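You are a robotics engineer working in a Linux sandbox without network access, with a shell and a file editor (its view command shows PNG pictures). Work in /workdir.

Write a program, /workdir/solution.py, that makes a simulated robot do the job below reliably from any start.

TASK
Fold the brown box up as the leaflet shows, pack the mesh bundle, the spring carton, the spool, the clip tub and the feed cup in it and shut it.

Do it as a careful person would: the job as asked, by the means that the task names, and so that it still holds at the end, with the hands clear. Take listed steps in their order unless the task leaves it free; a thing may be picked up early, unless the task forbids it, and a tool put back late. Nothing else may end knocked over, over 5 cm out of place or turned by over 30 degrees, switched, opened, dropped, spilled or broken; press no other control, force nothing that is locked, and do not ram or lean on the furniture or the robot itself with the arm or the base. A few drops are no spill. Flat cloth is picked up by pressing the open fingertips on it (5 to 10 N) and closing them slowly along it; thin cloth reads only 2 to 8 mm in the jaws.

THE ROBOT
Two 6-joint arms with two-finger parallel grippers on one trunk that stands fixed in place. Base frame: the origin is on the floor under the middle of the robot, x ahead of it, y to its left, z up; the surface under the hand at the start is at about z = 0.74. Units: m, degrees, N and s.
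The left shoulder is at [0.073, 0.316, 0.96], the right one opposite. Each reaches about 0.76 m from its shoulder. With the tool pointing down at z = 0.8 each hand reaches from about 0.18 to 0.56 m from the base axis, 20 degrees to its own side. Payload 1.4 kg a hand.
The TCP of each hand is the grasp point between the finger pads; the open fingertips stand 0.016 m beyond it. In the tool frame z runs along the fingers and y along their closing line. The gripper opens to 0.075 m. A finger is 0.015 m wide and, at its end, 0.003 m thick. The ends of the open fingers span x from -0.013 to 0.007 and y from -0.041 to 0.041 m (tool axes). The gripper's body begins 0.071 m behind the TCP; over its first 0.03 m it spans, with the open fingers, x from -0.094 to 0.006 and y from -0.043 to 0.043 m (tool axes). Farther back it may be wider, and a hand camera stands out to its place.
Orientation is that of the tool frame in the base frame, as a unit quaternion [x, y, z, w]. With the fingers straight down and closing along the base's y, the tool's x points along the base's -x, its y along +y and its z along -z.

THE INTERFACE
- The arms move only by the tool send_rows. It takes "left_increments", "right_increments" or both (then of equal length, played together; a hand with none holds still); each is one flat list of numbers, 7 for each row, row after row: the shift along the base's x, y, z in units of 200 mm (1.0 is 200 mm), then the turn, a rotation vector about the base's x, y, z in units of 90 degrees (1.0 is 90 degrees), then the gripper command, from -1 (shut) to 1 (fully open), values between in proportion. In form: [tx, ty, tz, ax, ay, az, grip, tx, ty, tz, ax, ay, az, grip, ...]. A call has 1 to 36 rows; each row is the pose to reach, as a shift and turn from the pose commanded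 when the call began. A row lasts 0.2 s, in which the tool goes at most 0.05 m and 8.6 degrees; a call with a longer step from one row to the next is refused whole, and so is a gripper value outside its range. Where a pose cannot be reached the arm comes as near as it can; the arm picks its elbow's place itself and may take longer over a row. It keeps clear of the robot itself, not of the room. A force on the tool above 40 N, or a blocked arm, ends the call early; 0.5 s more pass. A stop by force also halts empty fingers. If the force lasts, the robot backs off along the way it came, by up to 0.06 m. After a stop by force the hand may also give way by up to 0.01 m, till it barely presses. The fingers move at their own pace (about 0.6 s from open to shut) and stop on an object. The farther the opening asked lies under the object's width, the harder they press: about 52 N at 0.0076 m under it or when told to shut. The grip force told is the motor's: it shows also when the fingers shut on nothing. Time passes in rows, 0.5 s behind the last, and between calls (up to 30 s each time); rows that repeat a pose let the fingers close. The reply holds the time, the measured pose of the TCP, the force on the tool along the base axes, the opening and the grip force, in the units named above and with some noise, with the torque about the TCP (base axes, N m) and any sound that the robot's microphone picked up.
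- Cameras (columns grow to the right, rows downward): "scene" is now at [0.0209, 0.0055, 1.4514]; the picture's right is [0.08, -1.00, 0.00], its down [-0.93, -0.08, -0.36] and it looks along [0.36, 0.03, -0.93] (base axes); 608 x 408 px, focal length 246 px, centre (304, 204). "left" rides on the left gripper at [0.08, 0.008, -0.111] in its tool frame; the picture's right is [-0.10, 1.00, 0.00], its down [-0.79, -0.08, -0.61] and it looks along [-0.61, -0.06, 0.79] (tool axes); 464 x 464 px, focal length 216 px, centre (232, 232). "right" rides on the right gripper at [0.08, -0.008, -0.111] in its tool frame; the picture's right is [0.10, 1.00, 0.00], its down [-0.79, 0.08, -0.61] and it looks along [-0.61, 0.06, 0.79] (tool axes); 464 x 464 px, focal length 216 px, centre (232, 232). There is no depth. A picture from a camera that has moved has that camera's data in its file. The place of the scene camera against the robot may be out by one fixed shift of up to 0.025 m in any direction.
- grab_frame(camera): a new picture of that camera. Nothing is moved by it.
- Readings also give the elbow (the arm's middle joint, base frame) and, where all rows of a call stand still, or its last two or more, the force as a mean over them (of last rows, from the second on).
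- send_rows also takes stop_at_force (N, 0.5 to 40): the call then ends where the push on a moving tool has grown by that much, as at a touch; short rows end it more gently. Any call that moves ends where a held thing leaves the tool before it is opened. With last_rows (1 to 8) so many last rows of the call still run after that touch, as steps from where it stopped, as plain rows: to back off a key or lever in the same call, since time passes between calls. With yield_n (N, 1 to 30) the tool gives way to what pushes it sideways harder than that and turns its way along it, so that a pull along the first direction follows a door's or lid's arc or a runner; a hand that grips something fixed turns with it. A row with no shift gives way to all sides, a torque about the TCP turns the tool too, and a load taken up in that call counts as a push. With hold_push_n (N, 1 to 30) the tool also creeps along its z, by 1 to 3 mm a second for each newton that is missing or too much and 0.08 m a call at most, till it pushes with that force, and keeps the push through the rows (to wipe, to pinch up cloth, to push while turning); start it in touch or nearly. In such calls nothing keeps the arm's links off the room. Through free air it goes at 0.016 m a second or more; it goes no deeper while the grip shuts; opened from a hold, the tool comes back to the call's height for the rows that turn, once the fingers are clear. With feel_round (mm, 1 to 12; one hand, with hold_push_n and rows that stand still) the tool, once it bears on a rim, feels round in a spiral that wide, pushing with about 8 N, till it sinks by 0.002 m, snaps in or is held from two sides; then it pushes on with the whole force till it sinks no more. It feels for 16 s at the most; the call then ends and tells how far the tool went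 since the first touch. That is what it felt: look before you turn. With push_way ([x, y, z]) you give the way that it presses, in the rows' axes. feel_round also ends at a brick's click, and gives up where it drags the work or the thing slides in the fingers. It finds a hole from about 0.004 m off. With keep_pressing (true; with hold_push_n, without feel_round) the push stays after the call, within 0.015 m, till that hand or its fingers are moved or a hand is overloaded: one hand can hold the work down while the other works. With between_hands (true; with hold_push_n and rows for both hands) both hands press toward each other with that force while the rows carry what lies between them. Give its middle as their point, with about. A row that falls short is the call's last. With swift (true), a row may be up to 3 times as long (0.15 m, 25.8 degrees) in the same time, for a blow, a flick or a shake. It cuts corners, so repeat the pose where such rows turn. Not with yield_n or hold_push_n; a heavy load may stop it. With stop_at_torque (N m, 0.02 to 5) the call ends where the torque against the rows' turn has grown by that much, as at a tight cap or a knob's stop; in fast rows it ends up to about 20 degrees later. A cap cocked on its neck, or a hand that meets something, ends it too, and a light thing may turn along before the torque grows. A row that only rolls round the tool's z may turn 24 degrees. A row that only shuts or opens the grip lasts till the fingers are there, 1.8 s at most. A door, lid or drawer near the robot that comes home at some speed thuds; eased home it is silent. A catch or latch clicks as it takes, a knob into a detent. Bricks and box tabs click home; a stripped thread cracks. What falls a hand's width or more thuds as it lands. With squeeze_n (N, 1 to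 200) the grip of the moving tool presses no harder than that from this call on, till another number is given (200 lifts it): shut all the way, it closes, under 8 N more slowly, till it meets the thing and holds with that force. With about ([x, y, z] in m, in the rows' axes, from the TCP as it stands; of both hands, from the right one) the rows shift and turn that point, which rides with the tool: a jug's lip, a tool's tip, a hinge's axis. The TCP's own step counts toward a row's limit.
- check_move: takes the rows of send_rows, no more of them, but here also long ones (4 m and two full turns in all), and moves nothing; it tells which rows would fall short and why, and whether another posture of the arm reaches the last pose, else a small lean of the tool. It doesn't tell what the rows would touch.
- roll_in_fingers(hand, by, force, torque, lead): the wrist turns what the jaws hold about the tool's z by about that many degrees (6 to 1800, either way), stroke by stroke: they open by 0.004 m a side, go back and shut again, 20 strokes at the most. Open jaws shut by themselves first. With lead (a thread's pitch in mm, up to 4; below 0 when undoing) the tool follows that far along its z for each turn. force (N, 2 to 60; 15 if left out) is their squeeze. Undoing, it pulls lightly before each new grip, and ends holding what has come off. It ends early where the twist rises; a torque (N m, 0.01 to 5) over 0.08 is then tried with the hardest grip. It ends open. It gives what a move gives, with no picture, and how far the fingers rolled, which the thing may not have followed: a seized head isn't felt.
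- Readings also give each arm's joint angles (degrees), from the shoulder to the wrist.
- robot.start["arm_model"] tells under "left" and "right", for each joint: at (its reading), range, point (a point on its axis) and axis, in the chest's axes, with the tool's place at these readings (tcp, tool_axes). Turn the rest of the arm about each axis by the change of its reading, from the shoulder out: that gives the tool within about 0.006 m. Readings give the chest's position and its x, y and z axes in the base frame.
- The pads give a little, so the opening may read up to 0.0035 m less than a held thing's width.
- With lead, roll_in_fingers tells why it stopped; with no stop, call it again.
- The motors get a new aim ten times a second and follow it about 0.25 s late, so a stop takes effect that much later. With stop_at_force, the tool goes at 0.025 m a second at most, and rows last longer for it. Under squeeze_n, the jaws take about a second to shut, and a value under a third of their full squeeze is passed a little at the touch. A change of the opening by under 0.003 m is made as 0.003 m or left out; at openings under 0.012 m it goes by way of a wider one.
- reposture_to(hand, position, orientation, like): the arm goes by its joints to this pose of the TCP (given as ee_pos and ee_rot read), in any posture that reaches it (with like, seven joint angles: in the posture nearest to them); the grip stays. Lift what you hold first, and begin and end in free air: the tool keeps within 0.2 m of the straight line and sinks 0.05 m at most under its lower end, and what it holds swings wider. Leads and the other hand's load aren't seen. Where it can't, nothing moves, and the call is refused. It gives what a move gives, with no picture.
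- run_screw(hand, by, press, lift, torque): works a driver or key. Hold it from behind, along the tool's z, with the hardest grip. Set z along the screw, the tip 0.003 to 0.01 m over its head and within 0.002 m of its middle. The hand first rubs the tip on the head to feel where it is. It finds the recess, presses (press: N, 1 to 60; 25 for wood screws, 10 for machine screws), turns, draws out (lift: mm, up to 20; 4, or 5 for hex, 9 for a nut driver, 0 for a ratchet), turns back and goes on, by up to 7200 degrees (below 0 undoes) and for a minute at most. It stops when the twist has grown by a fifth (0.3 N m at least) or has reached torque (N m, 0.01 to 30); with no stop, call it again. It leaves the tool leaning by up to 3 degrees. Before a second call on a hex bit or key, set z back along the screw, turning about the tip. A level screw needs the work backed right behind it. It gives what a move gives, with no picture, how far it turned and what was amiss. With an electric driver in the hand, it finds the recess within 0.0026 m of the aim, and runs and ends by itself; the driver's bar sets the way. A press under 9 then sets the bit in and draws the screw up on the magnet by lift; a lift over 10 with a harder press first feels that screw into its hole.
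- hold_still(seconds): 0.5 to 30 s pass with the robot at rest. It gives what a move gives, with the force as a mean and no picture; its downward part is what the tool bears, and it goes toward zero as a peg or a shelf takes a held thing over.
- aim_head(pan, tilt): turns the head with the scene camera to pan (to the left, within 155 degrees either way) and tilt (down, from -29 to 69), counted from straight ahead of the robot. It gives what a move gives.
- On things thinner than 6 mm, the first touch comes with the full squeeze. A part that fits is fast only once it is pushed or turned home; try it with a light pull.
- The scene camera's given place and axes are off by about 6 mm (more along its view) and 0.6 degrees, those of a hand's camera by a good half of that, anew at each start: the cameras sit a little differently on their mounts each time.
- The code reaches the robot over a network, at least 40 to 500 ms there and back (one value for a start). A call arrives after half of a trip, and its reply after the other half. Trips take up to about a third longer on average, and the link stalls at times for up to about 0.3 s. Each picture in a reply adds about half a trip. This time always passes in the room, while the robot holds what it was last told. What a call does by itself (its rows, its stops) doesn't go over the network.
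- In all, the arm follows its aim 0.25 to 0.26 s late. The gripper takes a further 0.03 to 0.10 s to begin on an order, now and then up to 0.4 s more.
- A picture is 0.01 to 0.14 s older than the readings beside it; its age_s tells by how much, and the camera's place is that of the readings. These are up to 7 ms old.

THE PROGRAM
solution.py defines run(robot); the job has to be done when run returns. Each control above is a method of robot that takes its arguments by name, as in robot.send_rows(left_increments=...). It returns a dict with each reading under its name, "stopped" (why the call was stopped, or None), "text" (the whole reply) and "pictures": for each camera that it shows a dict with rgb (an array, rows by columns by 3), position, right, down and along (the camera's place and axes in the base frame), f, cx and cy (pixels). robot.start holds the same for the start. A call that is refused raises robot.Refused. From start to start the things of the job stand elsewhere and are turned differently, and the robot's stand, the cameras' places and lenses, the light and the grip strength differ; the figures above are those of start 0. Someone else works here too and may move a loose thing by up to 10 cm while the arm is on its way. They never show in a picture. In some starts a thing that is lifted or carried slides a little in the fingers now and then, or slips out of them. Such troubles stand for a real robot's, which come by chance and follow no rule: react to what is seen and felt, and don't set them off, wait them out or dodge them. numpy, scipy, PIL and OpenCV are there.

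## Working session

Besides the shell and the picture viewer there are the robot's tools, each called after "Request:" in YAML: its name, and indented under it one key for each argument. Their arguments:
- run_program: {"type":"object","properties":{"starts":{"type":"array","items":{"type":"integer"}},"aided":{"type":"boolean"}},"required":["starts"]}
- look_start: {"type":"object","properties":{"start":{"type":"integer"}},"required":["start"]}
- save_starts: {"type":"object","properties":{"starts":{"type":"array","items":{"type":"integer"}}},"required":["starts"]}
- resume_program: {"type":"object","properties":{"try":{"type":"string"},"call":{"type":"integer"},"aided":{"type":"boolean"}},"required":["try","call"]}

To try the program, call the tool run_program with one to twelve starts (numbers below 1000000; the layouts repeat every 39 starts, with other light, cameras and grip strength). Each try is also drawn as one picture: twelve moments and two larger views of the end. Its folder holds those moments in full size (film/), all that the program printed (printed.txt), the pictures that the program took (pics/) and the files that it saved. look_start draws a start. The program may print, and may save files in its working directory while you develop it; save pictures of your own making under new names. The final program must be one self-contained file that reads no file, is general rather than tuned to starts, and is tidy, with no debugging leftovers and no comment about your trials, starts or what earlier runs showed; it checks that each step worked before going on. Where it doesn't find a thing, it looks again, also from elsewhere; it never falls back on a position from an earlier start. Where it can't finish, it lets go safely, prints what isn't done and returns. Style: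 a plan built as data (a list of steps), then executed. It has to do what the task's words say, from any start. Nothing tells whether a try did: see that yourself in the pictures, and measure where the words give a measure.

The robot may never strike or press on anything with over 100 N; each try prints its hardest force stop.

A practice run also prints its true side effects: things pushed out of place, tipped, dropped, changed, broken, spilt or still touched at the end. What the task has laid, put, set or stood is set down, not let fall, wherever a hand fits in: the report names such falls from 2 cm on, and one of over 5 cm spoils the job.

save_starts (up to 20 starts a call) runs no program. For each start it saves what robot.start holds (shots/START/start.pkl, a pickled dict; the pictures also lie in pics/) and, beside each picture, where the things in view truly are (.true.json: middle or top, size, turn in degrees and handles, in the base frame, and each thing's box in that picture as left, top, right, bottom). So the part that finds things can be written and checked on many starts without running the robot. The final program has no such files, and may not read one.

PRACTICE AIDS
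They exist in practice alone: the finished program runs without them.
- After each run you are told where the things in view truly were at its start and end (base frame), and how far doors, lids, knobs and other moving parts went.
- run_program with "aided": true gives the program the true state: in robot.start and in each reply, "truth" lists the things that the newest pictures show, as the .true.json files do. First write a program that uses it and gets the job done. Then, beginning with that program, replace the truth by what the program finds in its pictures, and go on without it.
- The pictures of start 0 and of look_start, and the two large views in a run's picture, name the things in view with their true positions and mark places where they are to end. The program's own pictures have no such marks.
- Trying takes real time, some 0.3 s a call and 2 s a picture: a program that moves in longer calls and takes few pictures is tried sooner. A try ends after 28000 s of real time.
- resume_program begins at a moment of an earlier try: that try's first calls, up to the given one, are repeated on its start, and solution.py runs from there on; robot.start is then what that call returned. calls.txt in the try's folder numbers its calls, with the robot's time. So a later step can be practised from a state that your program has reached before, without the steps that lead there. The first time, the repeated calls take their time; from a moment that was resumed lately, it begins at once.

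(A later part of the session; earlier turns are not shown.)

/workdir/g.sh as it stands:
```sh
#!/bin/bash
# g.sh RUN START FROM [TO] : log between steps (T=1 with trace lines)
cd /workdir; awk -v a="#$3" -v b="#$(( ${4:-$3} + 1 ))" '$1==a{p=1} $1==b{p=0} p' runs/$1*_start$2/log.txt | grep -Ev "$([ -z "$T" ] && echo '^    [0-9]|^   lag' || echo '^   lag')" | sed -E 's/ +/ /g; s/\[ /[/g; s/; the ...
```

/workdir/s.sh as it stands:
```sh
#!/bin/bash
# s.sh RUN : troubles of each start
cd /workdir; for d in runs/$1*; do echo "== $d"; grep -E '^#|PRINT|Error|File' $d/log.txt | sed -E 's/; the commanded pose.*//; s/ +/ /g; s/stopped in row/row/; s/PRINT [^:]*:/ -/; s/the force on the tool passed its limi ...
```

Request:
run_program:
  starts: [39,40,43,45,46,49,53,57,58,59]
  aided: true

```text
start 39: the program ran to its end; ended at 1727 s after 886 calls; force stops 0; side effects: none; picture: runs/135_start39/film.png
truly, at the start (base frame, m): brown box middle [0.38, 0.136, 0.741], turned -176.0 degrees; mesh bundle middle [0.323, 0.534, 0.75], turned 56.0 degrees; brown box inside top [0.38, 0.134, 0.743], turned -176.0 degrees; spring carton middle [0.298, -0.258, 0.753], turned 9.0 degrees; spool middle [0.361, 0.371, 0.752], turned 5.0 degrees; clip tub middle [0.489, 0.439, 0.754], turned 139.0 degrees; feed cup middle [0.405, -0.374, 0.755], turned 1.0 degrees; brown box right back ear middle [0.275, 0.021, 0.741], turned to 0.0 degrees (shut 90.0, open 0.0); brown box inner wall middle [0.369, 0.293, 0.741], turned to 0.0 degrees (shut 90.0, open 0.0); brown box right lid wing middle [0.291, -0.085, 0.741], turned to 0.0 degrees (shut 90.0, open 0.0); brown box wall top middle [0.371, 0.269, 0.741], turned to -0.0 degrees (shut 90.0, open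 0.0); brown box front wall middle [0.373, 0.244, 0.741], turned to -0.0 degrees (shut 90.0, open 0.0); brown box right front ear middle [0.26, 0.238, 0.741], turned to -0.0 degrees (shut 90.0, open 0.0); brown box back wall middle [0.387, 0.028, 0.741], turned to -0.0 degrees (shut 90.0, open 0.0); brown box lid middle [0.394, -0.075, 0.741], turned to 0.0 degrees (shut 90.0, open 0.0); brown box right side middle [0.267, 0.128, 0.741], turned to 0.0 degrees (shut 90.0, open 0.0)
truly, at the end (base frame, m): brown box middle [0.334, 0.025, 0.741], turned -178.0 degrees; mesh bundle middle [0.297, -0.015, 0.753], turned 2.0 degrees; brown box inside top [0.334, 0.023, 0.743], turned -178.0 degrees; spring carton middle [0.377, -0.013, 0.756], turned 3.0 degrees; spool middle [0.385, 0.059, 0.755], turned -36.0 degrees; clip tub middle [0.327, 0.06, 0.757], turned 128.0 degrees; feed cup middle [0.275, 0.055, 0.758], turned 20.0 degrees; brown box wall top middle [0.33, 0.108, 0.785], turned to 78.4 degrees (shut 90.0, open 0.0); brown box right front ear middle [0.265, 0.105, 0.763], turned to 89.5 degrees (shut 90.0, open 0.0); brown box front wall middle [0.33, 0.112, 0.763], turned to 89.5 degrees (shut 90.0, open 0.0); brown box inner wall middle [0.33, 0.105, 0.765], turned to 100.5 degrees (shut 90.0, open 0.0); brown box lid flap middle [0.33, 0.1, 0.764], turned to 85.7 degrees (shut 90.0, open 0.0); brown box right back ear middle [0.27, -0.061, 0.763], turned to 90.8 degrees (shut 90.0, open 0.0); brown box back wall middle [0.337, -0.063, 0.763], turned to 87.3 degrees (shut 90.0, open 0.0)
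truly, parts that move: brown box right back ear turns from 90 (shut) to 0 (open) degrees: 0 at the start, -27.6 to 172 on the way, 90.8 at the end; brown box inner wall turns from 90 (shut) to 0 (open) degrees: 0 at the start, 0 to 130.4 on the way, 100.5 at the end; brown box right lid wing turns from 90 (shut) to 0 (open) degrees: 0 at the start, 0 to 166.2 on the way, 90.1 at the end; brown box wall top turns from 90 (shut) to 0 (open) degrees: -0 at the start, -1.3 to 80.9 on the way, 78.4 at the end; brown box front wall turns from 90 (shut) to 0 (open) degrees: -0 at the start, -0.7 to 90.6 on the way, 89.5 at the end; brown box right front ear turns from 90 (shut) to 0 (open) degrees: -0 at the start, -27.6 to 155.2 on the way, 89.5 at the end; brown box back wall turns from 90 (shut) to 0 (open) degrees: -0 at the start, -0.8 to 87.3 on the way, 87.3 at the end; brown box lid turns from 90 (shut) to 0 (open) degrees: 0 at the start, -1.5 to 94.2 on the way, 94 at the end

start 40: the program ran to its end; ended at 1850 s after 965 calls; force stops 3, the hardest at 40 N; side effects: none; picture: runs/135_start40/film.png
truly, at the start (base frame, m): brown box middle [0.415, 0.15, 0.741], turned 178.0 degrees; mesh bundle middle [0.348, 0.585, 0.75], turned -149.0 degrees; brown box inside top [0.415, 0.148, 0.743], turned 178.0 degrees; spring carton middle [0.326, -0.288, 0.753], turned 168.0 degrees; spool middle [0.384, 0.412, 0.752], turned 147.0 degrees; clip tub middle [0.543, 0.544, 0.754], turned -57.0 degrees; feed cup middle [0.507, -0.275, 0.755], turned 118.0 degrees; brown box lid flap middle [0.406, -0.16, 0.741], turned to 0.0 degrees (shut 90.0, open 0.0); brown box right front ear middle [0.305, 0.263, 0.741], turned to -0.0 degrees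 (shut 90.0, open 0.0); brown box right lid wing middle [0.306, -0.062, 0.741], turned to 0.0 degrees (shut 90.0, open 0.0); brown box inner wall middle [0.419, 0.307, 0.741], turned to 0.0 degrees (shut 90.0, open 0.0); brown box lid middle [0.409, -0.062, 0.741], turned to 0.0 degrees (shut 90.0, open 0.0); brown box wall top middle [0.419, 0.283, 0.741], turned to -0.0 degrees (shut 90.0, open 0.0); brown box front wall middle [0.418, 0.258, 0.741], turned to -0.0 degrees (shut 90.0, open 0.0); brown box left lid wing middle [0.513, -0.067, 0.741], turned to 0.0 degrees (shut 90.0, open 0.0); brown box right side middle [0.302, 0.153, 0.741], turned to 0.0 degrees (shut 90.0, open 0.0)
truly, at the end (base frame, m): brown box middle [0.338, 0.036, 0.741], turned -179.0 degrees; mesh bundle middle [0.297, -0.003, 0.753], turned -179.0 degrees; brown box inside top [0.338, 0.034, 0.743], turned -179.0 degrees; spring carton middle [0.381, -0.004, 0.756], turned -180.0 degrees; spool middle [0.388, 0.07, 0.755], turned 133.0 degrees; clip tub middle [0.33, 0.069, 0.757], turned 18.0 degrees; feed cup middle [0.282, 0.066, 0.758], turned 132.0 degrees; brown box wall top middle [0.336, 0.119, 0.785], turned to 77.7 degrees (shut 90.0, open 0.0); brown box front wall middle [0.336, 0.123, 0.763], turned to 89.5 degrees (shut 90.0, open 0.0); brown box inner wall middle [0.336, 0.115, 0.765], turned to 101.1 degrees (shut 90.0, open 0.0); brown box lid flap middle [0.336, 0.111, 0.761], turned to 85.0 degrees (shut 90.0, open 0.0); brown box right back ear middle [0.272, -0.049, 0.763], turned to 90.2 degrees (shut 90.0, open 0.0)
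truly, parts that move: brown box lid flap turns from 90 (shut) to 0 (open) degrees: 0 at the start, 0 to 127.7 on the way, 85 at the end; brown box right front ear turns from 90 (shut) to 0 (open) degrees: -0 at the start, -27.9 to 153.6 on the way, 89.5 at the end; brown box right lid wing turns from 90 (shut) to 0 (open) degrees: 0 at the start, 0 to 166.1 on the way, 90.2 at the end; brown box inner wall turns from 90 (shut) to 0 (open) degrees: 0 at the start, 0 to 130.2 on the way, 101.1 at the end; brown box lid turns from 90 (shut) to 0 (open) degrees: 0 at the start, -1.5 to 94.8 on the way, 94.7 at the end; brown box wall top turns from 90 (shut) to 0 (open) degrees: -0 at the start, -1.4 to 80.4 on the way, 77.7 at the end; brown box front wall turns from 90 (shut) to 0 (open) degrees: -0 at the start, -0.6 to 91.2 on the way, 89.5 at the end; brown box left lid wing turns from 90 (shut) to 0 (open) degrees: 0 at the start, 0 to 163.2 on the way, 87.5 at the end

start 43: the program ran to its end; ended at 2245 s after 1090 calls; force stops 5, the hardest at 40 N; side effects: none; picture: runs/135_start43/film.png
truly, at the start (base frame, m): brown box middle [0.286, -0.059, 0.741], turned -4.0 degrees; mesh bundle middle [0.301, 0.34, 0.75], turned 115.0 degrees; brown box inside top [0.286, -0.058, 0.743], turned -4.0 degrees; spring carton middle [0.361, -0.518, 0.753], turned 166.0 degrees; spool middle [0.393, 0.386, 0.752], turned -105.0 degrees; clip tub middle [0.451, 0.272, 0.754], turned -94.0 degrees; feed cup middle [0.415, -0.327, 0.755], turned 109.0 degrees; brown box lid middle [0.302, 0.151, 0.741], turned to 0.0 degrees (shut 90.0, open 0.0); brown box back wall middle [0.294, 0.049, 0.741], turned to -0.0 degrees (shut 90.0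, open 0.0); brown box right lid wing middle [0.405, 0.146, 0.741], turned to 0.0 degrees (shut 90.0, open 0.0); brown box right back ear middle [0.406, 0.039, 0.741], turned to 0.0 degrees (shut 90.0, open 0.0); brown box left lid wing middle [0.199, 0.162, 0.741], turned to 0.0 degrees (shut 90.0, open 0.0); brown box left back ear middle [0.181, 0.056, 0.741], turned to 0.0 degrees (shut 90.0, open 0.0); brown box lid flap middle [0.309, 0.25, 0.741], turned to 0.0 degrees (shut 90.0, open 0.0); brown box front wall middle [0.278, -0.167, 0.741], turned to -0.0 degrees (shut 90.0, open 0.0); brown box left side middle [0.173, -0.051, 0.741], turned to 0.0 degrees (shut 90.0, open 0.0)
truly, at the end (base frame, m): brown box middle [0.336, -0.017, 0.741], turned -3.0 degrees; mesh bundle middle [0.299, -0.049, 0.753], turned 177.0 degrees; brown box inside top [0.336, -0.015, 0.743], turned -3.0 degrees; spring carton middle [0.373, -0.054, 0.756], turned 178.0 degrees; spool middle [0.391, 0.02, 0.755], turned -125.0 degrees; clip tub middle [0.336, 0.024, 0.757], turned -115.0 degrees; brown box wall top middle [0.331, -0.1, 0.785], turned to 77.8 degrees (shut 90.0, open 0.0); brown box left front ear middle [0.267, -0.097, 0.763], turned to 89.6 degrees (shut 90.0, open 0.0); brown box front wall middle [0.331, -0.104, 0.763], turned to 89.5 degrees (shut 90.0, open 0.0); brown box inner wall middle [0.331, -0.097, 0.765], turned to 101.0 degrees (shut 90.0, open 0.0); brown box left back ear middle [0.273, 0.07, 0.763], turned to 89.7 degrees (shut 90.0, open 0.0); brown box back wall middle [0.34, 0.071, 0.763], turned to 87.3 degrees (shut 90.0, open 0.0)
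truly, parts that move: brown box lid turns from 90 (shut) to 0 (open) degrees: 0 at the start, -1.3 to 95.1 on the way, 95 at the end; brown box back wall turns from 90 (shut) to 0 (open) degrees: -0 at the start, -0.5 to 89.6 on the way, 87.3 at the end; brown box right lid wing turns from 90 (shut) to 0 (open) degrees: 0 at the start, 0 to 163.9 on the way, 89.6 at the end; brown box right back ear turns from 90 (shut) to 0 (open) degrees: 0 at the start, -25.5 to 172 on the way, 90.3 at the end; brown box left lid wing turns from 90 (shut) to 0 (open) degrees: 0 at the start, 0 to 168.9 on the way, 91.5 at the end; brown box left back ear turns from 90 (shut) to 0 (open) degrees: 0 at the start, -28.6 to 172 on the way, 89.7 at the end; brown box lid flap turns from 90 (shut) to 0 (open) degrees: 0 at the start, 0 to 128.4 on the way, 84.6 at the end; brown box front wall turns from 90 (shut) to 0 (open) degrees: -0 at the start, -12.2 to 91.2 on the way, 89.5 at the end

start 45: the program ran to its end; ended at 1883 s after 938 calls; force stops 1, the hardest at 40 N; side effects: none; picture: runs/135_start45/film.png
truly, at the start (base frame, m): brown box middle [0.41, -0.126, 0.741], turned 6.0 degrees; mesh bundle middle [0.549, 0.241, 0.75], turned -141.0 degrees; brown box inside top [0.409, -0.124, 0.743], turned 6.0 degrees; spring carton middle [0.318, -0.37, 0.753], turned 62.0 degrees; spool middle [0.388, 0.398, 0.752], turned -174.0 degrees; clip tub middle [0.522, 0.416, 0.754], turned 120.0 degrees; feed cup middle [0.505, -0.459, 0.755], turned 76.0 degrees; brown box left side middle [0.297, -0.138, 0.741], turned to 0.0 degrees (shut 90.0, open 0.0); brown box left front ear middle [0.309, -0.247, 0.741], turned to -0.0 degrees (shut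 90.0, open 0.0); brown box front wall middle [0.421, -0.234, 0.741], turned to -0.0 degrees (shut 90.0, open 0.0); brown box wall top middle [0.423, -0.258, 0.741], turned to -0.0 degrees (shut 90.0, open 0.0); brown box inner wall middle [0.426, -0.283, 0.741], turned to 0.0 degrees (shut 90.0, open 0.0); brown box left back ear middle [0.286, -0.03, 0.741], turned to 0.0 degrees (shut 90.0, open 0.0); brown box back wall middle [0.399, -0.018, 0.741], turned to -0.0 degrees (shut 90.0, open 0.0); brown box right side middle [0.522, -0.114, 0.741], turned to 0.0 degrees (shut 90.0, open 0.0); brown box right front ear middle [0.533, -0.224, 0.741], turned to -0.0 degrees (shut 90.0, open 0.0)
truly, at the end (base frame, m): brown box middle [0.338, -0.007, 0.741], turned -6.0 degrees; mesh bundle middle [0.297, -0.034, 0.753], turned 174.0 degrees; brown box inside top [0.338, -0.005, 0.743], turned -6.0 degrees; spring carton middle [0.376, -0.043, 0.756], turned -6.0 degrees; spool middle [0.395, 0.028, 0.755], turned 168.0 degrees; clip tub middle [0.335, 0.033, 0.757], turned 101.0 degrees; brown box left back ear middle [0.279, 0.082, 0.763], turned to 91.9 degrees (shut 90.0, open 0.0); brown box wall top middle [0.33, -0.09, 0.785], turned to 77.4 degrees (shut 90.0, open 0.0); brown box left front ear middle [0.266, -0.083, 0.763], turned to 89.6 degrees (shut 90.0, open 0.0); brown box back wall middle [0.347, 0.08, 0.763], turned to 88.8 degrees (shut 90.0, open 0.0); brown box front wall middle [0.33, -0.093, 0.763], turned to 89.5 degrees (shut 90.0, open 0.0); brown box inner wall middle [0.33, -0.086, 0.765], turned to 101.4 degrees (shut 90.0, open 0.0)
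truly, parts that move: brown box left side turns from 90 (shut) to 0 (open) degrees: 0 at the start, 0 to 147.8 on the way, 89.5 at the end; brown box left front ear turns from 90 (shut) to 0 (open) degrees: -0 at the start, -31.5 to 154.9 on the way, 89.6 at the end; brown box front wall turns from 90 (shut) to 0 (open) degrees: -0 at the start, -0.6 to 90.7 on the way, 89.5 at the end; brown box wall top turns from 90 (shut) to 0 (open) degrees: -0 at the start, -1.2 to 80.3 on the way, 77.4 at the end; brown box inner wall turns from 90 (shut) to 0 (open) degrees: 0 at the start, 0 to 130.7 on the way, 101.4 at the end; brown box left back ear turns from 90 (shut) to 0 (open) degrees: 0 at the start, -31.5 to 172 on the way, 91.9 at the end; brown box back wall turns from 90 (shut) to 0 (open) degrees: -0 at the start, -0.3 to 88.8 on the way, 88.8 at the end; brown box right side turns from 90 (shut) to 0 (open) degrees: 0 at the start, 0 to 142.3 on the way, 89.5 at the end

start 46: the program ran to its end; ended at 1751 s after 911 calls; force stops 1, the hardest at 40 N; side effects: none; picture: runs/135_start46/film.png
truly, at the start (base frame, m): brown box middle [0.392, -0.021, 0.741], turned -20.0 degrees; mesh bundle middle [0.294, 0.39, 0.75], turned -126.0 degrees; brown box inside top [0.393, -0.019, 0.743], turned -20.0 degrees; spring carton middle [0.383, -0.302, 0.753], turned -139.0 degrees; spool middle [0.591, 0.452, 0.752], turned -41.0 degrees; feed cup middle [0.502, -0.314, 0.755], turned 7.0 degrees; brown box left lid wing middle [0.367, 0.216, 0.741], turned to 0.0 degrees (shut 90.0, open 0.0); brown box lid middle [0.463, 0.178, 0.741], turned to 0.0 degrees (shut 90.0, open 0.0); brown box left back ear middle [0.322,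 0.119, 0.741], turned to 0.0 degrees (shut 90.0, open 0.0); brown box back wall middle [0.429, 0.081, 0.741], turned to -0.0 degrees (shut 90.0, open 0.0); brown box lid flap middle [0.496, 0.271, 0.741], turned to 0.0 degrees (shut 90.0, open 0.0); brown box right lid wing middle [0.562, 0.146, 0.741], turned to 0.0 degrees (shut 90.0, open 0.0); brown box left side middle [0.285, 0.017, 0.741], turned to 0.0 degrees (shut 90.0, open 0.0); brown box right back ear middle [0.535, 0.043, 0.741], turned to 0.0 degrees (shut 90.0, open 0.0); brown box inner wall middle [0.339, -0.169, 0.741], turned to 0.0 degrees (shut 90.0, open 0.0); brown box right side middle [0.499, -0.059, 0.741], turned to 0.0 degrees (shut 90.0, open 0.0)
truly, at the end (base frame, m): brown box middle [0.339, 0.015, 0.741], turned -3.0 degrees; mesh bundle middle [0.3, -0.015, 0.753], turned 178.0 degrees; brown box inside top [0.339, 0.017, 0.743], turned -3.0 degrees; spring carton middle [0.382, -0.02, 0.756], turned 178.0 degrees; spool middle [0.393, 0.053, 0.755], turned 47.0 degrees; clip tub middle [0.337, 0.055, 0.757], turned -57.0 degrees; brown box left back ear middle [0.275, 0.1, 0.763], turned to 92.1 degrees (shut 90.0, open 0.0); brown box wall top middle [0.335, -0.068, 0.785], turned to 78.7 degrees (shut 90.0, open 0.0); brown box back wall middle [0.343, 0.102, 0.763], turned to 88.9 degrees (shut 90.0, open 0.0); brown box left front ear middle [0.271, -0.065, 0.763], turned to 89.5 degrees (shut 90.0, open 0.0); brown box front wall middle [0.335, -0.072, 0.763], turned to 89.4 degrees (shut 90.0, open 0.0); brown box inner wall middle [0.336, -0.065, 0.765], turned to 100.1 degrees (shut 90.0, open 0.0)
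truly, parts that move: brown box left lid wing turns from 90 (shut) to 0 (open) degrees: 0 at the start, 0 to 166.8 on the way, 89.8 at the end; brown box lid turns from 90 (shut) to 0 (open) degrees: 0 at the start, -1.4 to 93.5 on the way, 93.4 at the end; brown box left back ear turns from 90 (shut) to 0 (open) degrees: 0 at the start, -23.7 to 172 on the way, 92.1 at the end; brown box back wall turns from 90 (shut) to 0 (open) degrees: -0 at the start, -0.2 to 88.9 on the way, 88.9 at the end; brown box lid flap turns from 90 (shut) to 0 (open) degrees: 0 at the start, 0 to 126.4 on the way, 86.6 at the end; brown box right lid wing turns from 90 (shut) to 0 (open) degrees: 0 at the start, 0 to 163.9 on the way, 88.5 at the end; brown box left side turns from 90 (shut) to 0 (open) degrees: 0 at the start, 0 to 145 on the way, 89.5 at the end; brown box right back ear turns from 90 (shut) to 0 (open) degrees: 0 at the start, -19.1 to 172 on the way, 83.5 at the end

start 49: the program ran to its end; ended at 1884 s after 981 calls; force stops 5, the hardest at 40 N; side effects: none; picture: runs/135_start49/film.png
truly, at the start (base frame, m): brown box middle [0.516, 0.19, 0.741], turned -173.0 degrees; mesh bundle middle [0.383, 0.436, 0.75], turned 58.0 degrees; brown box inside top [0.516, 0.189, 0.743], turned -173.0 degrees; spring carton middle [0.385, -0.114, 0.753], turned -88.0 degrees; spool middle [0.578, 0.434, 0.752], turned -7.0 degrees; clip tub middle [0.707, 0.422, 0.754], turned 27.0 degrees; brown box right back ear middle [0.417, 0.069, 0.741], turned to 0.0 degrees (shut 90.0, open 0.0); brown box right lid wing middle [0.44, -0.035, 0.741], turned to 0.0 degrees (shut 90.0, open 0.0); brown box right side middle [0.403, 0.176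, 0.741], turned to 0.0 degrees (shut 90.0, open 0.0); brown box lid middle [0.543, -0.019, 0.741], turned to 0.0 degrees (shut 90.0, open 0.0); brown box back wall middle [0.529, 0.083, 0.741], turned to -0.0 degrees (shut 90.0, open 0.0); brown box lid flap middle [0.555, -0.117, 0.741], turned to 0.0 degrees (shut 90.0, open 0.0); brown box right front ear middle [0.389, 0.285, 0.741], turned to -0.0 degrees (shut 90.0, open 0.0); brown box inner wall middle [0.495, 0.347, 0.741], turned to 0.0 degrees (shut 90.0, open 0.0); brown box left lid wing middle [0.646, -0.009, 0.741], turned to 0.0 degrees (shut 90.0, open 0.0); brown box wall top middle [0.498, 0.322, 0.741], turned to -0.0 degrees (shut 90.0, open 0.0)
truly, at the end (base frame, m): brown box middle [0.387, 0.039, 0.741], turned 179.0 degrees; mesh bundle middle [0.346, 0.0, 0.753], turned -2.0 degrees; brown box inside top [0.387, 0.037, 0.743], turned 179.0 degrees; spring carton middle [0.424, -0.001, 0.756], turned 179.0 degrees; spool middle [0.437, 0.069, 0.755], turned 67.0 degrees; clip tub middle [0.382, 0.073, 0.757], turned -6.0 degrees; feed cup middle [0.331, 0.07, 0.758], turned -129.0 degrees; brown box right front ear middle [0.324, 0.123, 0.763], turned to 89.5 degrees (shut 90.0, open 0.0); brown box wall top middle [0.388, 0.122, 0.785], turned to 78.9 degrees (shut 90.0, open 0.0); brown box front wall middle [0.388, 0.126, 0.763], turned to 89.4 degrees (shut 90.0, open 0.0); brown box inner wall middle [0.388, 0.119, 0.765], turned to 100.0 degrees (shut 90.0, open 0.0); brown box lid flap middle [0.388, 0.114, 0.761], turned to 85.9 degrees (shut 90.0, open 0.0)
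truly, parts that move: brown box right back ear turns from 90 (shut) to 0 (open) degrees: 0 at the start, -21.9 to 170.5 on the way, 89.5 at the end; brown box right lid wing turns from 90 (shut) to 0 (open) degrees: 0 at the start, 0 to 166 on the way, 87.5 at the end; brown box right side turns from 90 (shut) to 0 (open) degrees: 0 at the start, 0 to 144.2 on the way, 89.5 at the end; brown box lid turns from 90 (shut) to 0 (open) degrees: 0 at the start, -1.3 to 94.1 on the way, 94 at the end; brown box back wall turns from 90 (shut) to 0 (open) degrees: -0 at the start, -0.2 to 33.6 on the way, 28.5 at the end; brown box lid flap turns from 90 (shut) to 0 (open) degrees: 0 at the start, 0 to 131.8 on the way, 85.9 at the end; brown box right front ear turns from 90 (shut) to 0 (open) degrees: -0 at the start, -21.9 to 153.9 on the way, 89.5 at the end; brown box inner wall turns from 90 (shut) to 0 (open) degrees: 0 at the start, 0 to 130.4 on the way, 100 at the end

start 53: the program ran to its end; ended at 1947 s after 883 calls; force stops 1, the hardest at 40 N; side effects: sp wire was dropped, not set down; spool was let fall 6 cm into its place; picture: runs/135_start53/film.png
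truly, at the start (base frame, m): brown box middle [0.508, 0.057, 0.741], turned -169.0 degrees; mesh bundle middle [0.644, 0.272, 0.75], turned -153.0 degrees; brown box inside top [0.508, 0.056, 0.743], turned -169.0 degrees; spring carton middle [0.545, -0.431, 0.753], turned -179.0 degrees; spool middle [0.781, 0.284, 0.752], turned -92.0 degrees; clip tub middle [0.519, 0.432, 0.754], turned 72.0 degrees; feed cup middle [0.347, -0.256, 0.755], turned -164.0 degrees; brown box right back ear middle [0.418, -0.07, 0.741], turned to 0.0 degrees (shut 90.0, open 0.0); brown box right lid wing middle [0.448, -0.173, 0.741], turned to 0.0 degrees (shut 90.0, open 0.0); brown box right front ear middle [0.376, 0.144, 0.741], turned to -0.0 degrees (shut 90.0, open 0.0); brown box right side middle [0.397, 0.035, 0.741], turned to 0.0 degrees (shut 90.0, open 0.0); brown box inner wall middle [0.477, 0.212, 0.741], turned to 0.0 degrees (shut 90.0, open 0.0); brown box wall top middle [0.482, 0.188, 0.741], turned to -0.0 degrees (shut 90.0, open 0.0); brown box front wall middle [0.487, 0.164, 0.741], turned to -0.0 degrees (shut 90.0, open 0.0); brown box back wall middle [0.529, -0.049, 0.741], turned to -0.0 degrees (shut 90.0, open 0.0); brown box lid middle [0.549, -0.15, 0.741], turned to 0.0 degrees (shut 90.0, open 0.0)
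truly, at the end (base frame, m): brown box middle [0.384, 0.015, 0.741], turned 178.0 degrees; mesh bundle middle [0.338, -0.026, 0.753], turned 176.0 degrees; brown box inside top [0.384, 0.013, 0.743], turned 178.0 degrees; spring carton middle [0.422, -0.036, 0.756], turned -170.0 degrees; spool middle [0.414, 0.006, 0.755], turned 84.0 degrees; clip tub middle [0.519, 0.432, 0.754], turned 72.0 degrees; feed cup middle [0.495, -0.376, 0.755], turned -180.0 degrees; brown box lid flap middle [0.375, -0.252, 0.857], turned to 63.8 degrees (shut 90.0, open 0.0); brown box right lid wing middle [0.292, -0.173, 0.817], turned to 95.9 degrees (shut 90.0, open 0.0); brown box lid middle [0.377, -0.181, 0.801], turned to -1.2 degrees (shut 90.0, open 0.0); brown box left lid wing middle [0.465, -0.179, 0.817], turned to 87.8 degrees (shut 90.0, open 0.0); brown box wall top middle [0.386, 0.099, 0.785], turned to 78.1 degrees (shut 90.0, open 0.0); brown box right back ear middle [0.313, -0.065, 0.764], turned to 92.1 degrees (shut 90.0, open 0.0); brown box inner wall middle [0.386, 0.095, 0.765], turned to 100.8 degrees (shut 90.0, open 0.0); brown box back wall middle [0.38, -0.09, 0.752], turned to 29.3 degrees (shut 90.0, open 0.0)
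truly, parts that move: brown box right back ear turns from 90 (shut) to 0 (open) degrees: 0 at the start, -24 to 172 on the way, 92.1 at the end; brown box right lid wing turns from 90 (shut) to 0 (open) degrees: 0 at the start, 0 to 168 on the way, 95.9 at the end; brown box right front ear turns from 90 (shut) to 0 (open) degrees: -0 at the start, -24.1 to 155.2 on the way, 89.5 at the end; brown box right side turns from 90 (shut) to 0 (open) degrees: 0 at the start, 0 to 145.1 on the way, 88.4 at the end; brown box inner wall turns from 90 (shut) to 0 (open) degrees: 0 at the start, 0 to 130.2 on the way, 100.8 at the end; brown box wall top turns from 90 (shut) to 0 (open) degrees: -0 at the start, -1.3 to 81.2 on the way, 78.1 at the end; brown box front wall turns from 90 (shut) to 0 (open) degrees: -0 at the start, -0.4 to 90.8 on the way, 89.5 at the end; brown box back wall turns from 90 (shut) to 0 (open) degrees: -0 at the start, -0.3 to 34.3 on the way, 29.3 at the end

start 57: the program ran to its end; ended at 2110 s after 984 calls; force stops 4, the hardest at 40 N; side effects: none; picture: runs/135_start57/film.png
truly, at the start (base frame, m): brown box middle [0.345, 0.146, 0.741], turned 173.0 degrees; mesh bundle middle [0.304, 0.519, 0.75], turned 64.0 degrees; brown box inside top [0.345, 0.144, 0.743], turned 173.0 degrees; spring carton middle [0.242, -0.277, 0.753], turned -126.0 degrees; spool middle [0.598, 0.362, 0.752], turned -67.0 degrees; clip tub middle [0.515, 0.502, 0.754], turned -79.0 degrees; feed cup middle [0.455, -0.212, 0.755], turned -132.0 degrees; brown box right front ear middle [0.248, 0.27, 0.741], turned to -0.0 degrees (shut 90.0, open 0.0); brown box front wall middle [0.359, 0.253, 0.741], turned to -0.0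 degrees (shut 90.0, open 0.0); brown box wall top middle [0.363, 0.278, 0.741], turned to -0.0 degrees (shut 90.0, open 0.0); brown box inner wall middle [0.366, 0.302, 0.741], turned to 0.0 degrees (shut 90.0, open 0.0); brown box lid middle [0.318, -0.064, 0.741], turned to 0.0 degrees (shut 90.0, open 0.0); brown box right side middle [0.233, 0.16, 0.741], turned to 0.0 degrees (shut 90.0, open 0.0); brown box right lid wing middle [0.215, -0.053, 0.741], turned to 0.0 degrees (shut 90.0, open 0.0); brown box back wall middle [0.331, 0.038, 0.741], turned to -0.0 degrees (shut 90.0, open 0.0); brown box right back ear middle [0.22, 0.054, 0.741], turned to 0.0 degrees (shut 90.0, open 0.0)
truly, at the end (base frame, m): brown box middle [0.347, 0.035, 0.741], turned -180.0 degrees; mesh bundle middle [0.306, -0.004, 0.753], turned 1.0 degrees; brown box inside top [0.347, 0.033, 0.743], turned -180.0 degrees; spring carton middle [0.39, -0.004, 0.756], turned 180.0 degrees; spool middle [0.398, 0.067, 0.755], turned -27.0 degrees; clip tub middle [0.342, 0.069, 0.757], turned -170.0 degrees; feed cup middle [0.288, 0.068, 0.758], turned -157.0 degrees; brown box wall top middle [0.346, 0.119, 0.785], turned to 78.6 degrees (shut 90.0, open 0.0); brown box right front ear middle [0.282, 0.118, 0.763], turned to 89.5 degrees (shut 90.0, open 0.0); brown box front wall middle [0.346, 0.122, 0.763], turned to 89.4 degrees (shut 90.0, open 0.0); brown box inner wall middle [0.346, 0.115, 0.765], turned to 100.2 degrees (shut 90.0, open 0.0); brown box lid flap middle [0.346, 0.11, 0.761], turned to 85.1 degrees (shut 90.0, open 0.0); brown box right back ear middle [0.28, -0.049, 0.763], turned to 90.3 degrees (shut 90.0, open 0.0); brown box back wall middle [0.347,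 -0.052, 0.763], turned to 87.6 degrees (shut 90.0, open 0.0)
truly, parts that move: brown box right front ear turns from 90 (shut) to 0 (open) degrees: -0 at the start, -27.9 to 157 on the way, 89.5 at the end; brown box front wall turns from 90 (shut) to 0 (open) degrees: -0 at the start, -10.4 to 90.6 on the way, 89.4 at the end; brown box wall top turns from 90 (shut) to 0 (open) degrees: -0 at the start, -1.2 to 81.3 on the way, 78.6 at the end; brown box inner wall turns from 90 (shut) to 0 (open) degrees: 0 at the start, 0 to 130.7 on the way, 100.2 at the end; brown box lid turns from 90 (shut) to 0 (open) degrees: 0 at the start, -1.6 to 94.7 on the way, 94.7 at the end; brown box right side turns from 90 (shut) to 0 (open) degrees: 0 at the start, 0 to 146.8 on the way, 89.6 at the end; brown box right lid wing turns from 90 (shut) to 0 (open) degrees: 0 at the start, 0 to 166.7 on the way, 91.6 at the end; brown box back wall turns from 90 (shut) to 0 (open) degrees: -0 at the start, -0.5 to 87.6 on the way, 87.6 at the end

start 58: the program ran to its end; ended at 2025 s after 902 calls; force stops 1, the hardest at 40 N; side effects: none; picture: runs/135_start58/film.png
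truly, at the start (base frame, m): brown box middle [0.3, -0.06, 0.741], turned 6.0 degrees; mesh bundle middle [0.364, 0.446, 0.75], turned -14.0 degrees; brown box inside top [0.3, -0.059, 0.743], turned 6.0 degrees; spring carton middle [0.416, -0.499, 0.753], turned 15.0 degrees; spool middle [0.218, 0.379, 0.752], turned 29.0 degrees; clip tub middle [0.364, 0.349, 0.754], turned 71.0 degrees; feed cup middle [0.353, -0.355, 0.755], turned -18.0 degrees; brown box lid middle [0.279, 0.15, 0.741], turned to 0.0 degrees (shut 90.0, open 0.0); brown box front wall middle [0.311, -0.168, 0.741], turned to -0.0 degrees (shut 90.0, open 0.0); brown box wall top middle [0.314, -0.193, 0.741], turned to -0.0 degrees (shut 90.0, open 0.0); brown box back wall middle [0.289, 0.047, 0.741], turned to -0.0 degrees (shut 90.0, open 0.0); brown box right lid wing middle [0.382, 0.163, 0.741], turned to 0.0 degrees (shut 90.0, open 0.0); brown box inner wall middle [0.316, -0.217, 0.741], turned to 0.0 degrees (shut 90.0, open 0.0); brown box right back ear middle [0.402, 0.058, 0.741], turned to 0.0 degrees (shut 90.0, open 0.0); brown box right front ear middle [0.424, -0.159, 0.741], turned to -0.0 degrees (shut 90.0, open 0.0); brown box left front ear middle [0.199, -0.181, 0.741], turned to -0.0 degrees (shut 90.0, open 0.0)
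truly, at the end (base frame, m): brown box middle [0.329, -0.013, 0.741], turned -2.0 degrees; mesh bundle middle [0.288, -0.043, 0.753], turned -2.0 degrees; brown box inside top [0.329, -0.011, 0.743], turned -2.0 degrees; spring carton middle [0.371, -0.048, 0.756], turned -2.0 degrees; spool middle [0.381, 0.026, 0.755], turned -29.0 degrees; clip tub middle [0.327, 0.029, 0.757], turned 67.0 degrees; brown box wall top middle [0.327, -0.096, 0.785], turned to 78.4 degrees (shut 90.0, open 0.0); brown box left front ear middle [0.262, -0.094, 0.763], turned to 89.5 degrees (shut 90.0, open 0.0); brown box front wall middle [0.326, -0.099, 0.763], turned to 89.5 degrees (shut 90.0, open 0.0); brown box inner wall middle [0.327, -0.092, 0.765], turned to 100.5 degrees (shut 90.0, open 0.0); brown box left back ear middle [0.264, 0.072, 0.763], turned to 90.0 degrees (shut 90.0, open 0.0); brown box back wall middle [0.331, 0.075, 0.763], turned to 87.5 degrees (shut 90.0, open 0.0)
truly, parts that move: brown box lid turns from 90 (shut) to 0 (open) degrees: 0 at the start, -1.2 to 95.1 on the way, 94.8 at the end; brown box front wall turns from 90 (shut) to 0 (open) degrees: -0 at the start, -12.2 to 90.7 on the way, 89.5 at the end; brown box wall top turns from 90 (shut) to 0 (open) degrees: -0 at the start, -1.4 to 81 on the way, 78.4 at the end; brown box back wall turns from 90 (shut) to 0 (open) degrees: -0 at the start, -0.5 to 89.2 on the way, 87.5 at the end; brown box right lid wing turns from 90 (shut) to 0 (open) degrees: 0 at the start, 0 to 165.4 on the way, 90.4 at the end; brown box inner wall turns from 90 (shut) to 0 (open) degrees: 0 at the start, 0 to 130.7 on the way, 100.5 at the end; brown box right back ear turns from 90 (shut) to 0 (open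) degrees: 0 at the start, -15.6 to 171.8 on the way, 92.7 at the end; brown box right front ear turns from 90 (shut) to 0 (open) degrees: -0 at the start, -15.6 to 159 on the way, 89.6 at the end

start 59: the program ran to its end; ended at 1761 s after 866 calls; force stops 0; side effects: none; picture: runs/135_start59/film.png
truly, at the start (base frame, m): brown box middle [0.386, 0.228, 0.741], turned 160.0 degrees; mesh bundle middle [0.35, 0.561, 0.75], turned -166.0 degrees; brown box inside top [0.385, 0.227, 0.743], turned 160.0 degrees; spring carton middle [0.327, -0.218, 0.753], turned 96.0 degrees; spool middle [0.653, 0.352, 0.752], turned 38.0 degrees; clip tub middle [0.572, 0.477, 0.754], turned 104.0 degrees; feed cup middle [0.45, -0.284, 0.755], turned 97.0 degrees; brown box right front ear middle [0.317, 0.37, 0.741], turned to -0.0 degrees (shut 90.0, open 0.0); brown box right side middle [0.279, 0.267, 0.741], turned to 0.0 degrees (shut 90.0, open 0.0); brown box front wall middle [0.423, 0.33, 0.741], turned to -0.0 degrees (shut 90.0, open 0.0); brown box wall top middle [0.431, 0.354, 0.741], turned to -0.0 degrees (shut 90.0, open 0.0); brown box inner wall middle [0.439, 0.377, 0.741], turned to 0.0 degrees (shut 90.0, open 0.0); brown box right back ear middle [0.243, 0.165, 0.741], turned to 0.0 degrees (shut 90.0, open 0.0); brown box left front ear middle [0.53, 0.294, 0.741], turned to -0.0 degrees (shut 90.0, open 0.0); brown box back wall middle [0.349, 0.127, 0.741], turned to -0.0 degrees (shut 90.0, open 0.0); brown box lid flap middle [0.281, -0.063, 0.741], turned to 0.0 degrees (shut 90.0, open 0.0)
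truly, at the end (base frame, m): brown box middle [0.344, 0.033, 0.741], turned 179.0 degrees; mesh bundle middle [0.303, -0.005, 0.753], turned 179.0 degrees; brown box inside top [0.344, 0.032, 0.743], turned 179.0 degrees; spring carton middle [0.386, -0.009, 0.756], turned -2.0 degrees; spool middle [0.399, 0.064, 0.755], turned 26.0 degrees; clip tub middle [0.341, 0.066, 0.757], turned -31.0 degrees; feed cup middle [0.29, 0.065, 0.758], turned 114.0 degrees; brown box wall top middle [0.346, 0.117, 0.785], turned to 77.5 degrees (shut 90.0, open 0.0); brown box front wall middle [0.346, 0.12, 0.763], turned to 89.5 degrees (shut 90.0, open 0.0); brown box inner wall middle [0.346, 0.113, 0.765], turned to 101.3 degrees (shut 90.0, open 0.0); brown box lid flap middle [0.346, 0.109, 0.761], turned to 86.1 degrees (shut 90.0, open 0.0); brown box right side middle [0.253, 0.036, 0.763], turned to 89.5 degrees (shut 90.0, open 0.0); brown box right back ear middle [0.275, -0.048, 0.763], turned to 91.5 degrees (shut 90.0, open 0.0); brown box right lid wing middle [0.257, 0.032, 0.765], turned to 90.8 degrees (shut 90.0, open 0.0); brown box lid middle [0.344, 0.027, 0.781], turned to 93.8 degrees (shut 90.0, open 0.0)
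truly, parts that move: brown box right front ear turns from 90 (shut) to 0 (open) degrees: -0 at the start, -27.9 to 152 on the way, 89.5 at the end; brown box right side turns from 90 (shut) to 0 (open) degrees: 0 at the start, 0 to 146.8 on the way, 89.5 at the end; brown box front wall turns from 90 (shut) to 0 (open) degrees: -0 at the start, -0.8 to 90.6 on the way, 89.5 at the end; brown box wall top turns from 90 (shut) to 0 (open) degrees: -0 at the start, -1.1 to 80 on the way, 77.5 at the end; brown box inner wall turns from 90 (shut) to 0 (open) degrees: 0 at the start, 0 to 130.1 on the way, 101.3 at the end; brown box right back ear turns from 90 (shut) to 0 (open) degrees: 0 at the start, -27.9 to 172 on the way, 91.5 at the end; brown box left front ear turns from 90 (shut) to 0 (open) degrees: -0 at the start, -13 to 155.3 on the way, 89.5 at the end; brown box back wall turns from 90 (shut) to 0 (open) degrees: -0 at the start, -0.2 to 88.3 on the way, 28.1 at the end
```

```bash
cd /workdir; ./s.sh 135;  for d in runs/135_*; do echo "$d $(grep -E '^  [0-9]+ [slr] ' $d/log.txt | tail -1 | cut -c1-120)"; done
```

```text
== runs/135_start39
#end @886 t1727 pics 105
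== runs/135_start40
#end @965 t1850 pics 109
== runs/135_start43
#end @1090 t2244 pics 127
== runs/135_start45
#30 pack the clip tub @838 t1702
  - the clip tub is not in its place
#end @938 t1883 pics 114
== runs/135_start46
#end @911 t1751 pics 113
== runs/135_start49
#end @981 t1884 pics 120
== runs/135_start53
#29 pack the spool @856 t1886
  - the spool slipped out
  - no way to take the spool
  - no way to take the spool
  - no way to take the spool
  - no way to take the spool
  - no way to take the spool
  - pack the spool; pack the clip tub; pack the feed cup; shut the lid
#end @883 t1942 pics 119
== runs/135_start57
#end @984 t2109 pics 116
== runs/135_start58
#end @902 t2024 pics 103
== runs/135_start59
#end @866 t1760 pics 107
02:39
runs/135_start39   886 s  459 0.9 (339 28 184) e[5 4 1.4] BW=86/87 L=92 FL=69/86
runs/135_start40   965 s  344 0.9 (335 36 182) e[-3 1 0.7] BW=87 L=89 FL=68/85
runs/135_start43   1090 s  481 0.92 (337 -24 -4) e[2 -7 -0.9] BW=94/87 L=84 FL=60/85
runs/135_start45   938 s  372 0.94 (335 1 -4) e[-3 7 1.7] BW=88/89 L=89 FL=67/86 LBE=88/92
runs/135_start46   911 s  533 0.97 (336 8 -4) e[-3 -7 -1.0] BW=89/89 L=90 FL=66/87 LBE=86/92
runs/135_start49   981 s  362 0.9 (392 38 179) e[5 -1 -0.0] BW=86 L=91 FL=72/86
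runs/135_start53   883 s  372 0.98 (387 13 178) e[3 -3 -0.0] BW=32 L=-5/-1 FL=68/64 RLW=92/96 LLW=96/88
runs/135_start57   984 s  467 0.92 (334 31 180) e[-12 -4 -0.4] BW=86/88 L=93 FL=64/85
runs/135_start58   902 s  503 0.97 (336 -22 -3) e[7 -9 -1.4] BW=87/88 L=92 FL=72/85
runs/135_start59   866 s  528 0.96 (338 41 180) e[-6 8 1.2] BW=87 L=91/94 FL=60/86
```

```bash
cd /workdir && T=1 ./g.sh 135 53 29 29 | cut -c1-170 | head -50; grep -n -i spool runs/135_start53/log.txt | head -20 | cut -c1-150;  T=1 ./g.sh 135 45 30 30 | cut -c1-170 | head -60
```

```text
#29 pack the spool @856 t1886
 857 r [130.9 345.6 315.7] [127.4 420.1 315.8] g 74.6 0 0 F [-2 -1 2]
 858 l [-93.8 -489.1 71.7] [-59.3 -422.8 71.8] g 74.8 0 0 F [2 0 1]
 859 l spool q0.48 [447 471] e[12 -2] tilt 90
 860 l [166.2 -384.5 314.9] [162.9 -309.8 314.7] g 74.8 0 0 F [-3 -1 2]
 861 s spool q0.53 [455 480] e[20 7] tilt 90
 862 l [107.8 -438.4 182.9] [104.2 -363.7 182.9] g 74.8 0 0 F [0 0 2]
 863 l spool q0.78 [460 474] e[25 1] tilt 90
 864 l [168.6 -383.7 316.1] [165 -309 315.7] g 74.8 0 0 F [0 0 -3]
 865 l [-28.7 -495.9 69.7] [-69.1 -433 69.8] g 74.8 0 0 F [6 3 0]
 866 l spool q0.78 [448 474] e[13 1] tilt 90
 867 l [-16.9 -493.4 6.3] [-57.2 -430.4 6.2] g 74.8 0 0 F [0 0 2]
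 868 l [-15.5 -495.7 3.4] [-55.8 -432.7 3.3] g 74.8 0 0 F [6 3 1]
 869 l [-15.1 -495.5 4.3] [-55.4 -432.5 4.1] g 74.8 0 0 F [1 1 -1]
 870 l [-14.9 -495.5 4.4] [-55.2 -432.5 4.1] g 74.8 0 0 F [-1 -1 -1]
 871 l [-20.3 -486.3 4.9] [-48.8 -441.8 4.7] g 52.9 15 0 F [1 1 0]
 ! 872 ['row 26 (left hand): LEFT', [4, 0]] 
 873 l [-50.2 -31.8 65.5] g 0.0 8 0 F [-1 1 0]
 874 l [-49.2 -69.6 63.5] [-49.3 5.4 62.9] g 75.0 0 0 F [0 0 1]
 875 l [-47 -70.8 82.3] [-47.1 4.2 81.4] g 75.0 0 1 F [-10 6 1]
 877 l [165.6 -385 315.4] [162.4 -310.1 315.4] g 75.0 0 0 F [-3 0 2]
 878 s spool q0.97 [422 4] e[8 -2]
 PRINT pack the spool: the spool slipped out
 879 s 368 0.97 (388 12 178) e[4 -3 -0.1] BW=32 L=-4/-1 FL=68/64 LLW=95/88
 PRINT pack the spool: no way to take the spool
 880 s 375 0.98 (387 12 178) e[3 -3 0.1] BW=31 L=-4/-1 FL=68/64 RLW=92/96 LLW=95/88
 PRINT pack the spool: no way to take the spool
 881 s 372 0.98 (387 12 178) e[3 -3 -0.1] BW=32 L=-4/-1 FL=68/64 RLW=92/96 LLW=95/88
 PRINT pack the spool: no way to take the spool
 882 s 371 0.98 (387 13 178) e[3 -3 -0.1] BW=32 L=-4/-1 FL=68/64 RLW=92/96 LLW=96/88
 PRINT pack the spool: no way to take the spool
 883 s 372 0.98 (387 13 178) e[3 -3 -0.0] BW=32 L=-5/-1 FL=68/64 RLW=92/96 LLW=96/88
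 PRINT pack the spool: no way to take the spool
 PRINT Not done: pack the spool; pack the clip tub; pack the feed cup; shut the lid
#end @883 t1942 pics 119
37:  33 s spool q1.13 [780 278] e[-1 -6]
73:#6 get the spool out of the way @67 t143
76:  70 l spool q1.25 [782 278] e[ 1 -6]
82:  76 s spool q1.22 [704 278] e[ 3 -6]
84:  78 l spool q1.26 [703 283] e[ 2 -1]
90:  84 s spool q0.50 [658 291] e[17  2] tilt 90
92:  86 l spool q0.60 [661 281] e[20 -8] tilt 90
95:  89 r spool q0.00 [-320 -774] e[ -961 -1063] tilt 90
98:  92 l spool q0.68 [680 276] e[ 39 -13] tilt 90
101:  95 l spool q0.77 [681 306] e[40 17] tilt 90
106:  100 s spool q0.45 [626 285] e[18  3] tilt 90
108:  102 l spool q0.81 [653 278] e[45 -4] tilt 90
111:  106 l spool q0.69 [627 279] e[19 -3] tilt 90
113:  108 l spool q0.75 [644 274] e[36 -8] tilt 90
126:  121 l spool q0.68 [488 462] e[51 -3] tilt 90
902:#29 pack the spool @856 t1886
905:  859 l spool q0.48 [447 471] e[12 -2] tilt 90
907:  861 s spool q0.53 [455 480] e[20  7] tilt 90
909:  863 l spool q0.78 [460 474] e[25  1] tilt 90
912:  866 l spool q0.78 [448 474] e[13  1] tilt 90
#30 pack the clip tub @838 t1702
 839 l [127 468.6 65.7] [151 397.7 64.9] g 74.8 0 1 F [13 4 -1]
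 840 l clip t q1.11 [487 427] e[-35 11]
 841 l [108.4 471.7 65.3] [131.9 400.7 64.6] g 74.8 0 1 F [7 2 1]
 842 l clip t q1.16 [499 431] e[-23 15]
 843 l [119.9 475.9 7.8] [143.4 404.9 6.9] g 74.8 0 1 F [1 0 3]
 844 l [117 474 2.3] [140.5 403 1.8] g 74.8 0 0 F [-5 -2 1]
 845 l [121.9 473.9 5.3] [146 403.1 5.3] g 74.8 0 0 F [6 1 -2]
 846 l [120.8 472.5 6 ] [144.8 401.6 6.1] g 74.8 0 0 F [6 2 -2]
 847 l [123.5 459.1 5.1] [138.7 413.9 5.1] g 47.7 12 0 F [0 1 0]
 848 l [-9 61.6 63.9] [-8.9 13.9 64.1] g 47.7 11 0 F [0 0 1]
 849 l 160 1.0 (337 1 -4) e[-1 7 2.1]
 850 l [-8.9 62.4 54.7] [-8.6 14.7 54.9] g 47.7 12 0 F [1 0 1]
 851 l [-8.8 62.5 54.7] [-8.7 14.8 54.9] g 47.7 12 0 F [1 0 1]
 852 l [-8.2 63.5 54.5] [-8.2 15.8 54.5] g 47.7 12 0 F [2 -1 0]
 853 l [-7.9 63.6 54.4] [-7.9 15.9 54.4] g 47.7 12 0 F [4 -4 -2]
 854 l [-8.2 64.2 11.2] [-8.2 16.5 11 ] g 47.7 12 0 F [0 0 6]
 855 l [-8.9 64.8 12.1] [-8.9 17.1 11.7] g 47.7 12 0 F [-1 1 0]
 856 l [-8.8 70.2 12 ] [-9.1 12.3 11.6] g 57.9 0 0 F [0 0 1]
 857 l [-7.7 78 85 ] [-8.2 3.2 84.6] g 74.8 0 0 F [-2 2 -2]
 858 l clip t q1.23 [342 39] e[-2 7]
 PRINT pack the clip tub: the clip tub is not in its place
 859 l [-123.1 394 316 ] [-118.5 319.3 315.5] g 74.8 0 0 F [1 -2 0]
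 860 s 359 0.9 (337 -0 -4) e[-2 7 1.9] BW=32/28 L=-5/-1 RLW=95/89
 861 l [0.1 76.4 73.8] [0.1 1.6 73.7] g 74.8 0 0 F [0 -1 2]
 862 l clip t q1.24 [342 40] e[-2 8]
 863 l [-0.3 69.4 10 ] [-0.1 8.7 9.8] g 60.7 0 0 F [0 0 2]
 864 l [-0.8 70.5 7.6] [-0.8 9.8 7.4] g 60.7 0 0 F [1 -1 0]
 865 l [-0.4 72.2 7.5] [-0.4 11.5 7.2] g 60.7 0 0 F [1 -2 -1]
 866 l [1.4 71.8 8.1] [1.5 11.1 7.9] g 60.7 0 0 F [-4 2 -1]
 867 l [3.8 63.8 9.2] [3.8 16.1 9.2] g 47.7 10 0 F [-1 0 -1]
 868 l [-1.7 64.3 64.4] [-1.4 16.6 64.3] g 47.7 9 0 F [1 0 1]
 869 l 158 1.0 (337 0 -4) e[-1 7 2.1]
 870 l [-3 64.7 55.7] [-2.8 17 55.5] g 47.7 9 0 F [0 -1 2]
 871 l [-3 64.8 55.7] [-3 17.1 55.5] g 47.7 9 0 F [-1 1 -1]
 872 l [-1.5 63.7 55.5] [-1.5 16 55.5] g 47.7 9 0 F [-1 1 0]
 873 l [-1.5 63.6 55.7] [-1.5 15.9 55.7] g 47.7 10 0 F [3 -2 -1]
 874 l [-4.2 64.6 9.2] [-4.2 16.9 9 ] g 47.7 10 0 F [-2 1 4]
 875 l [-4.3 64.1 9.3] [-4.4 16.4 9.2] g 47.7 10 0 F [2 -1 2]
 876 l [-4.5 69.2 9.2] [-4.6 11.6 9.1] g 57.6 0 0 F [1 0 1]
 877 l [-4.9 77.5 83.1] [-5.2 2.7 82.8] g 74.8 0 0 F [0 0 -2]
 878 l clip t q1.24 [333 40] e[-2 7]
```

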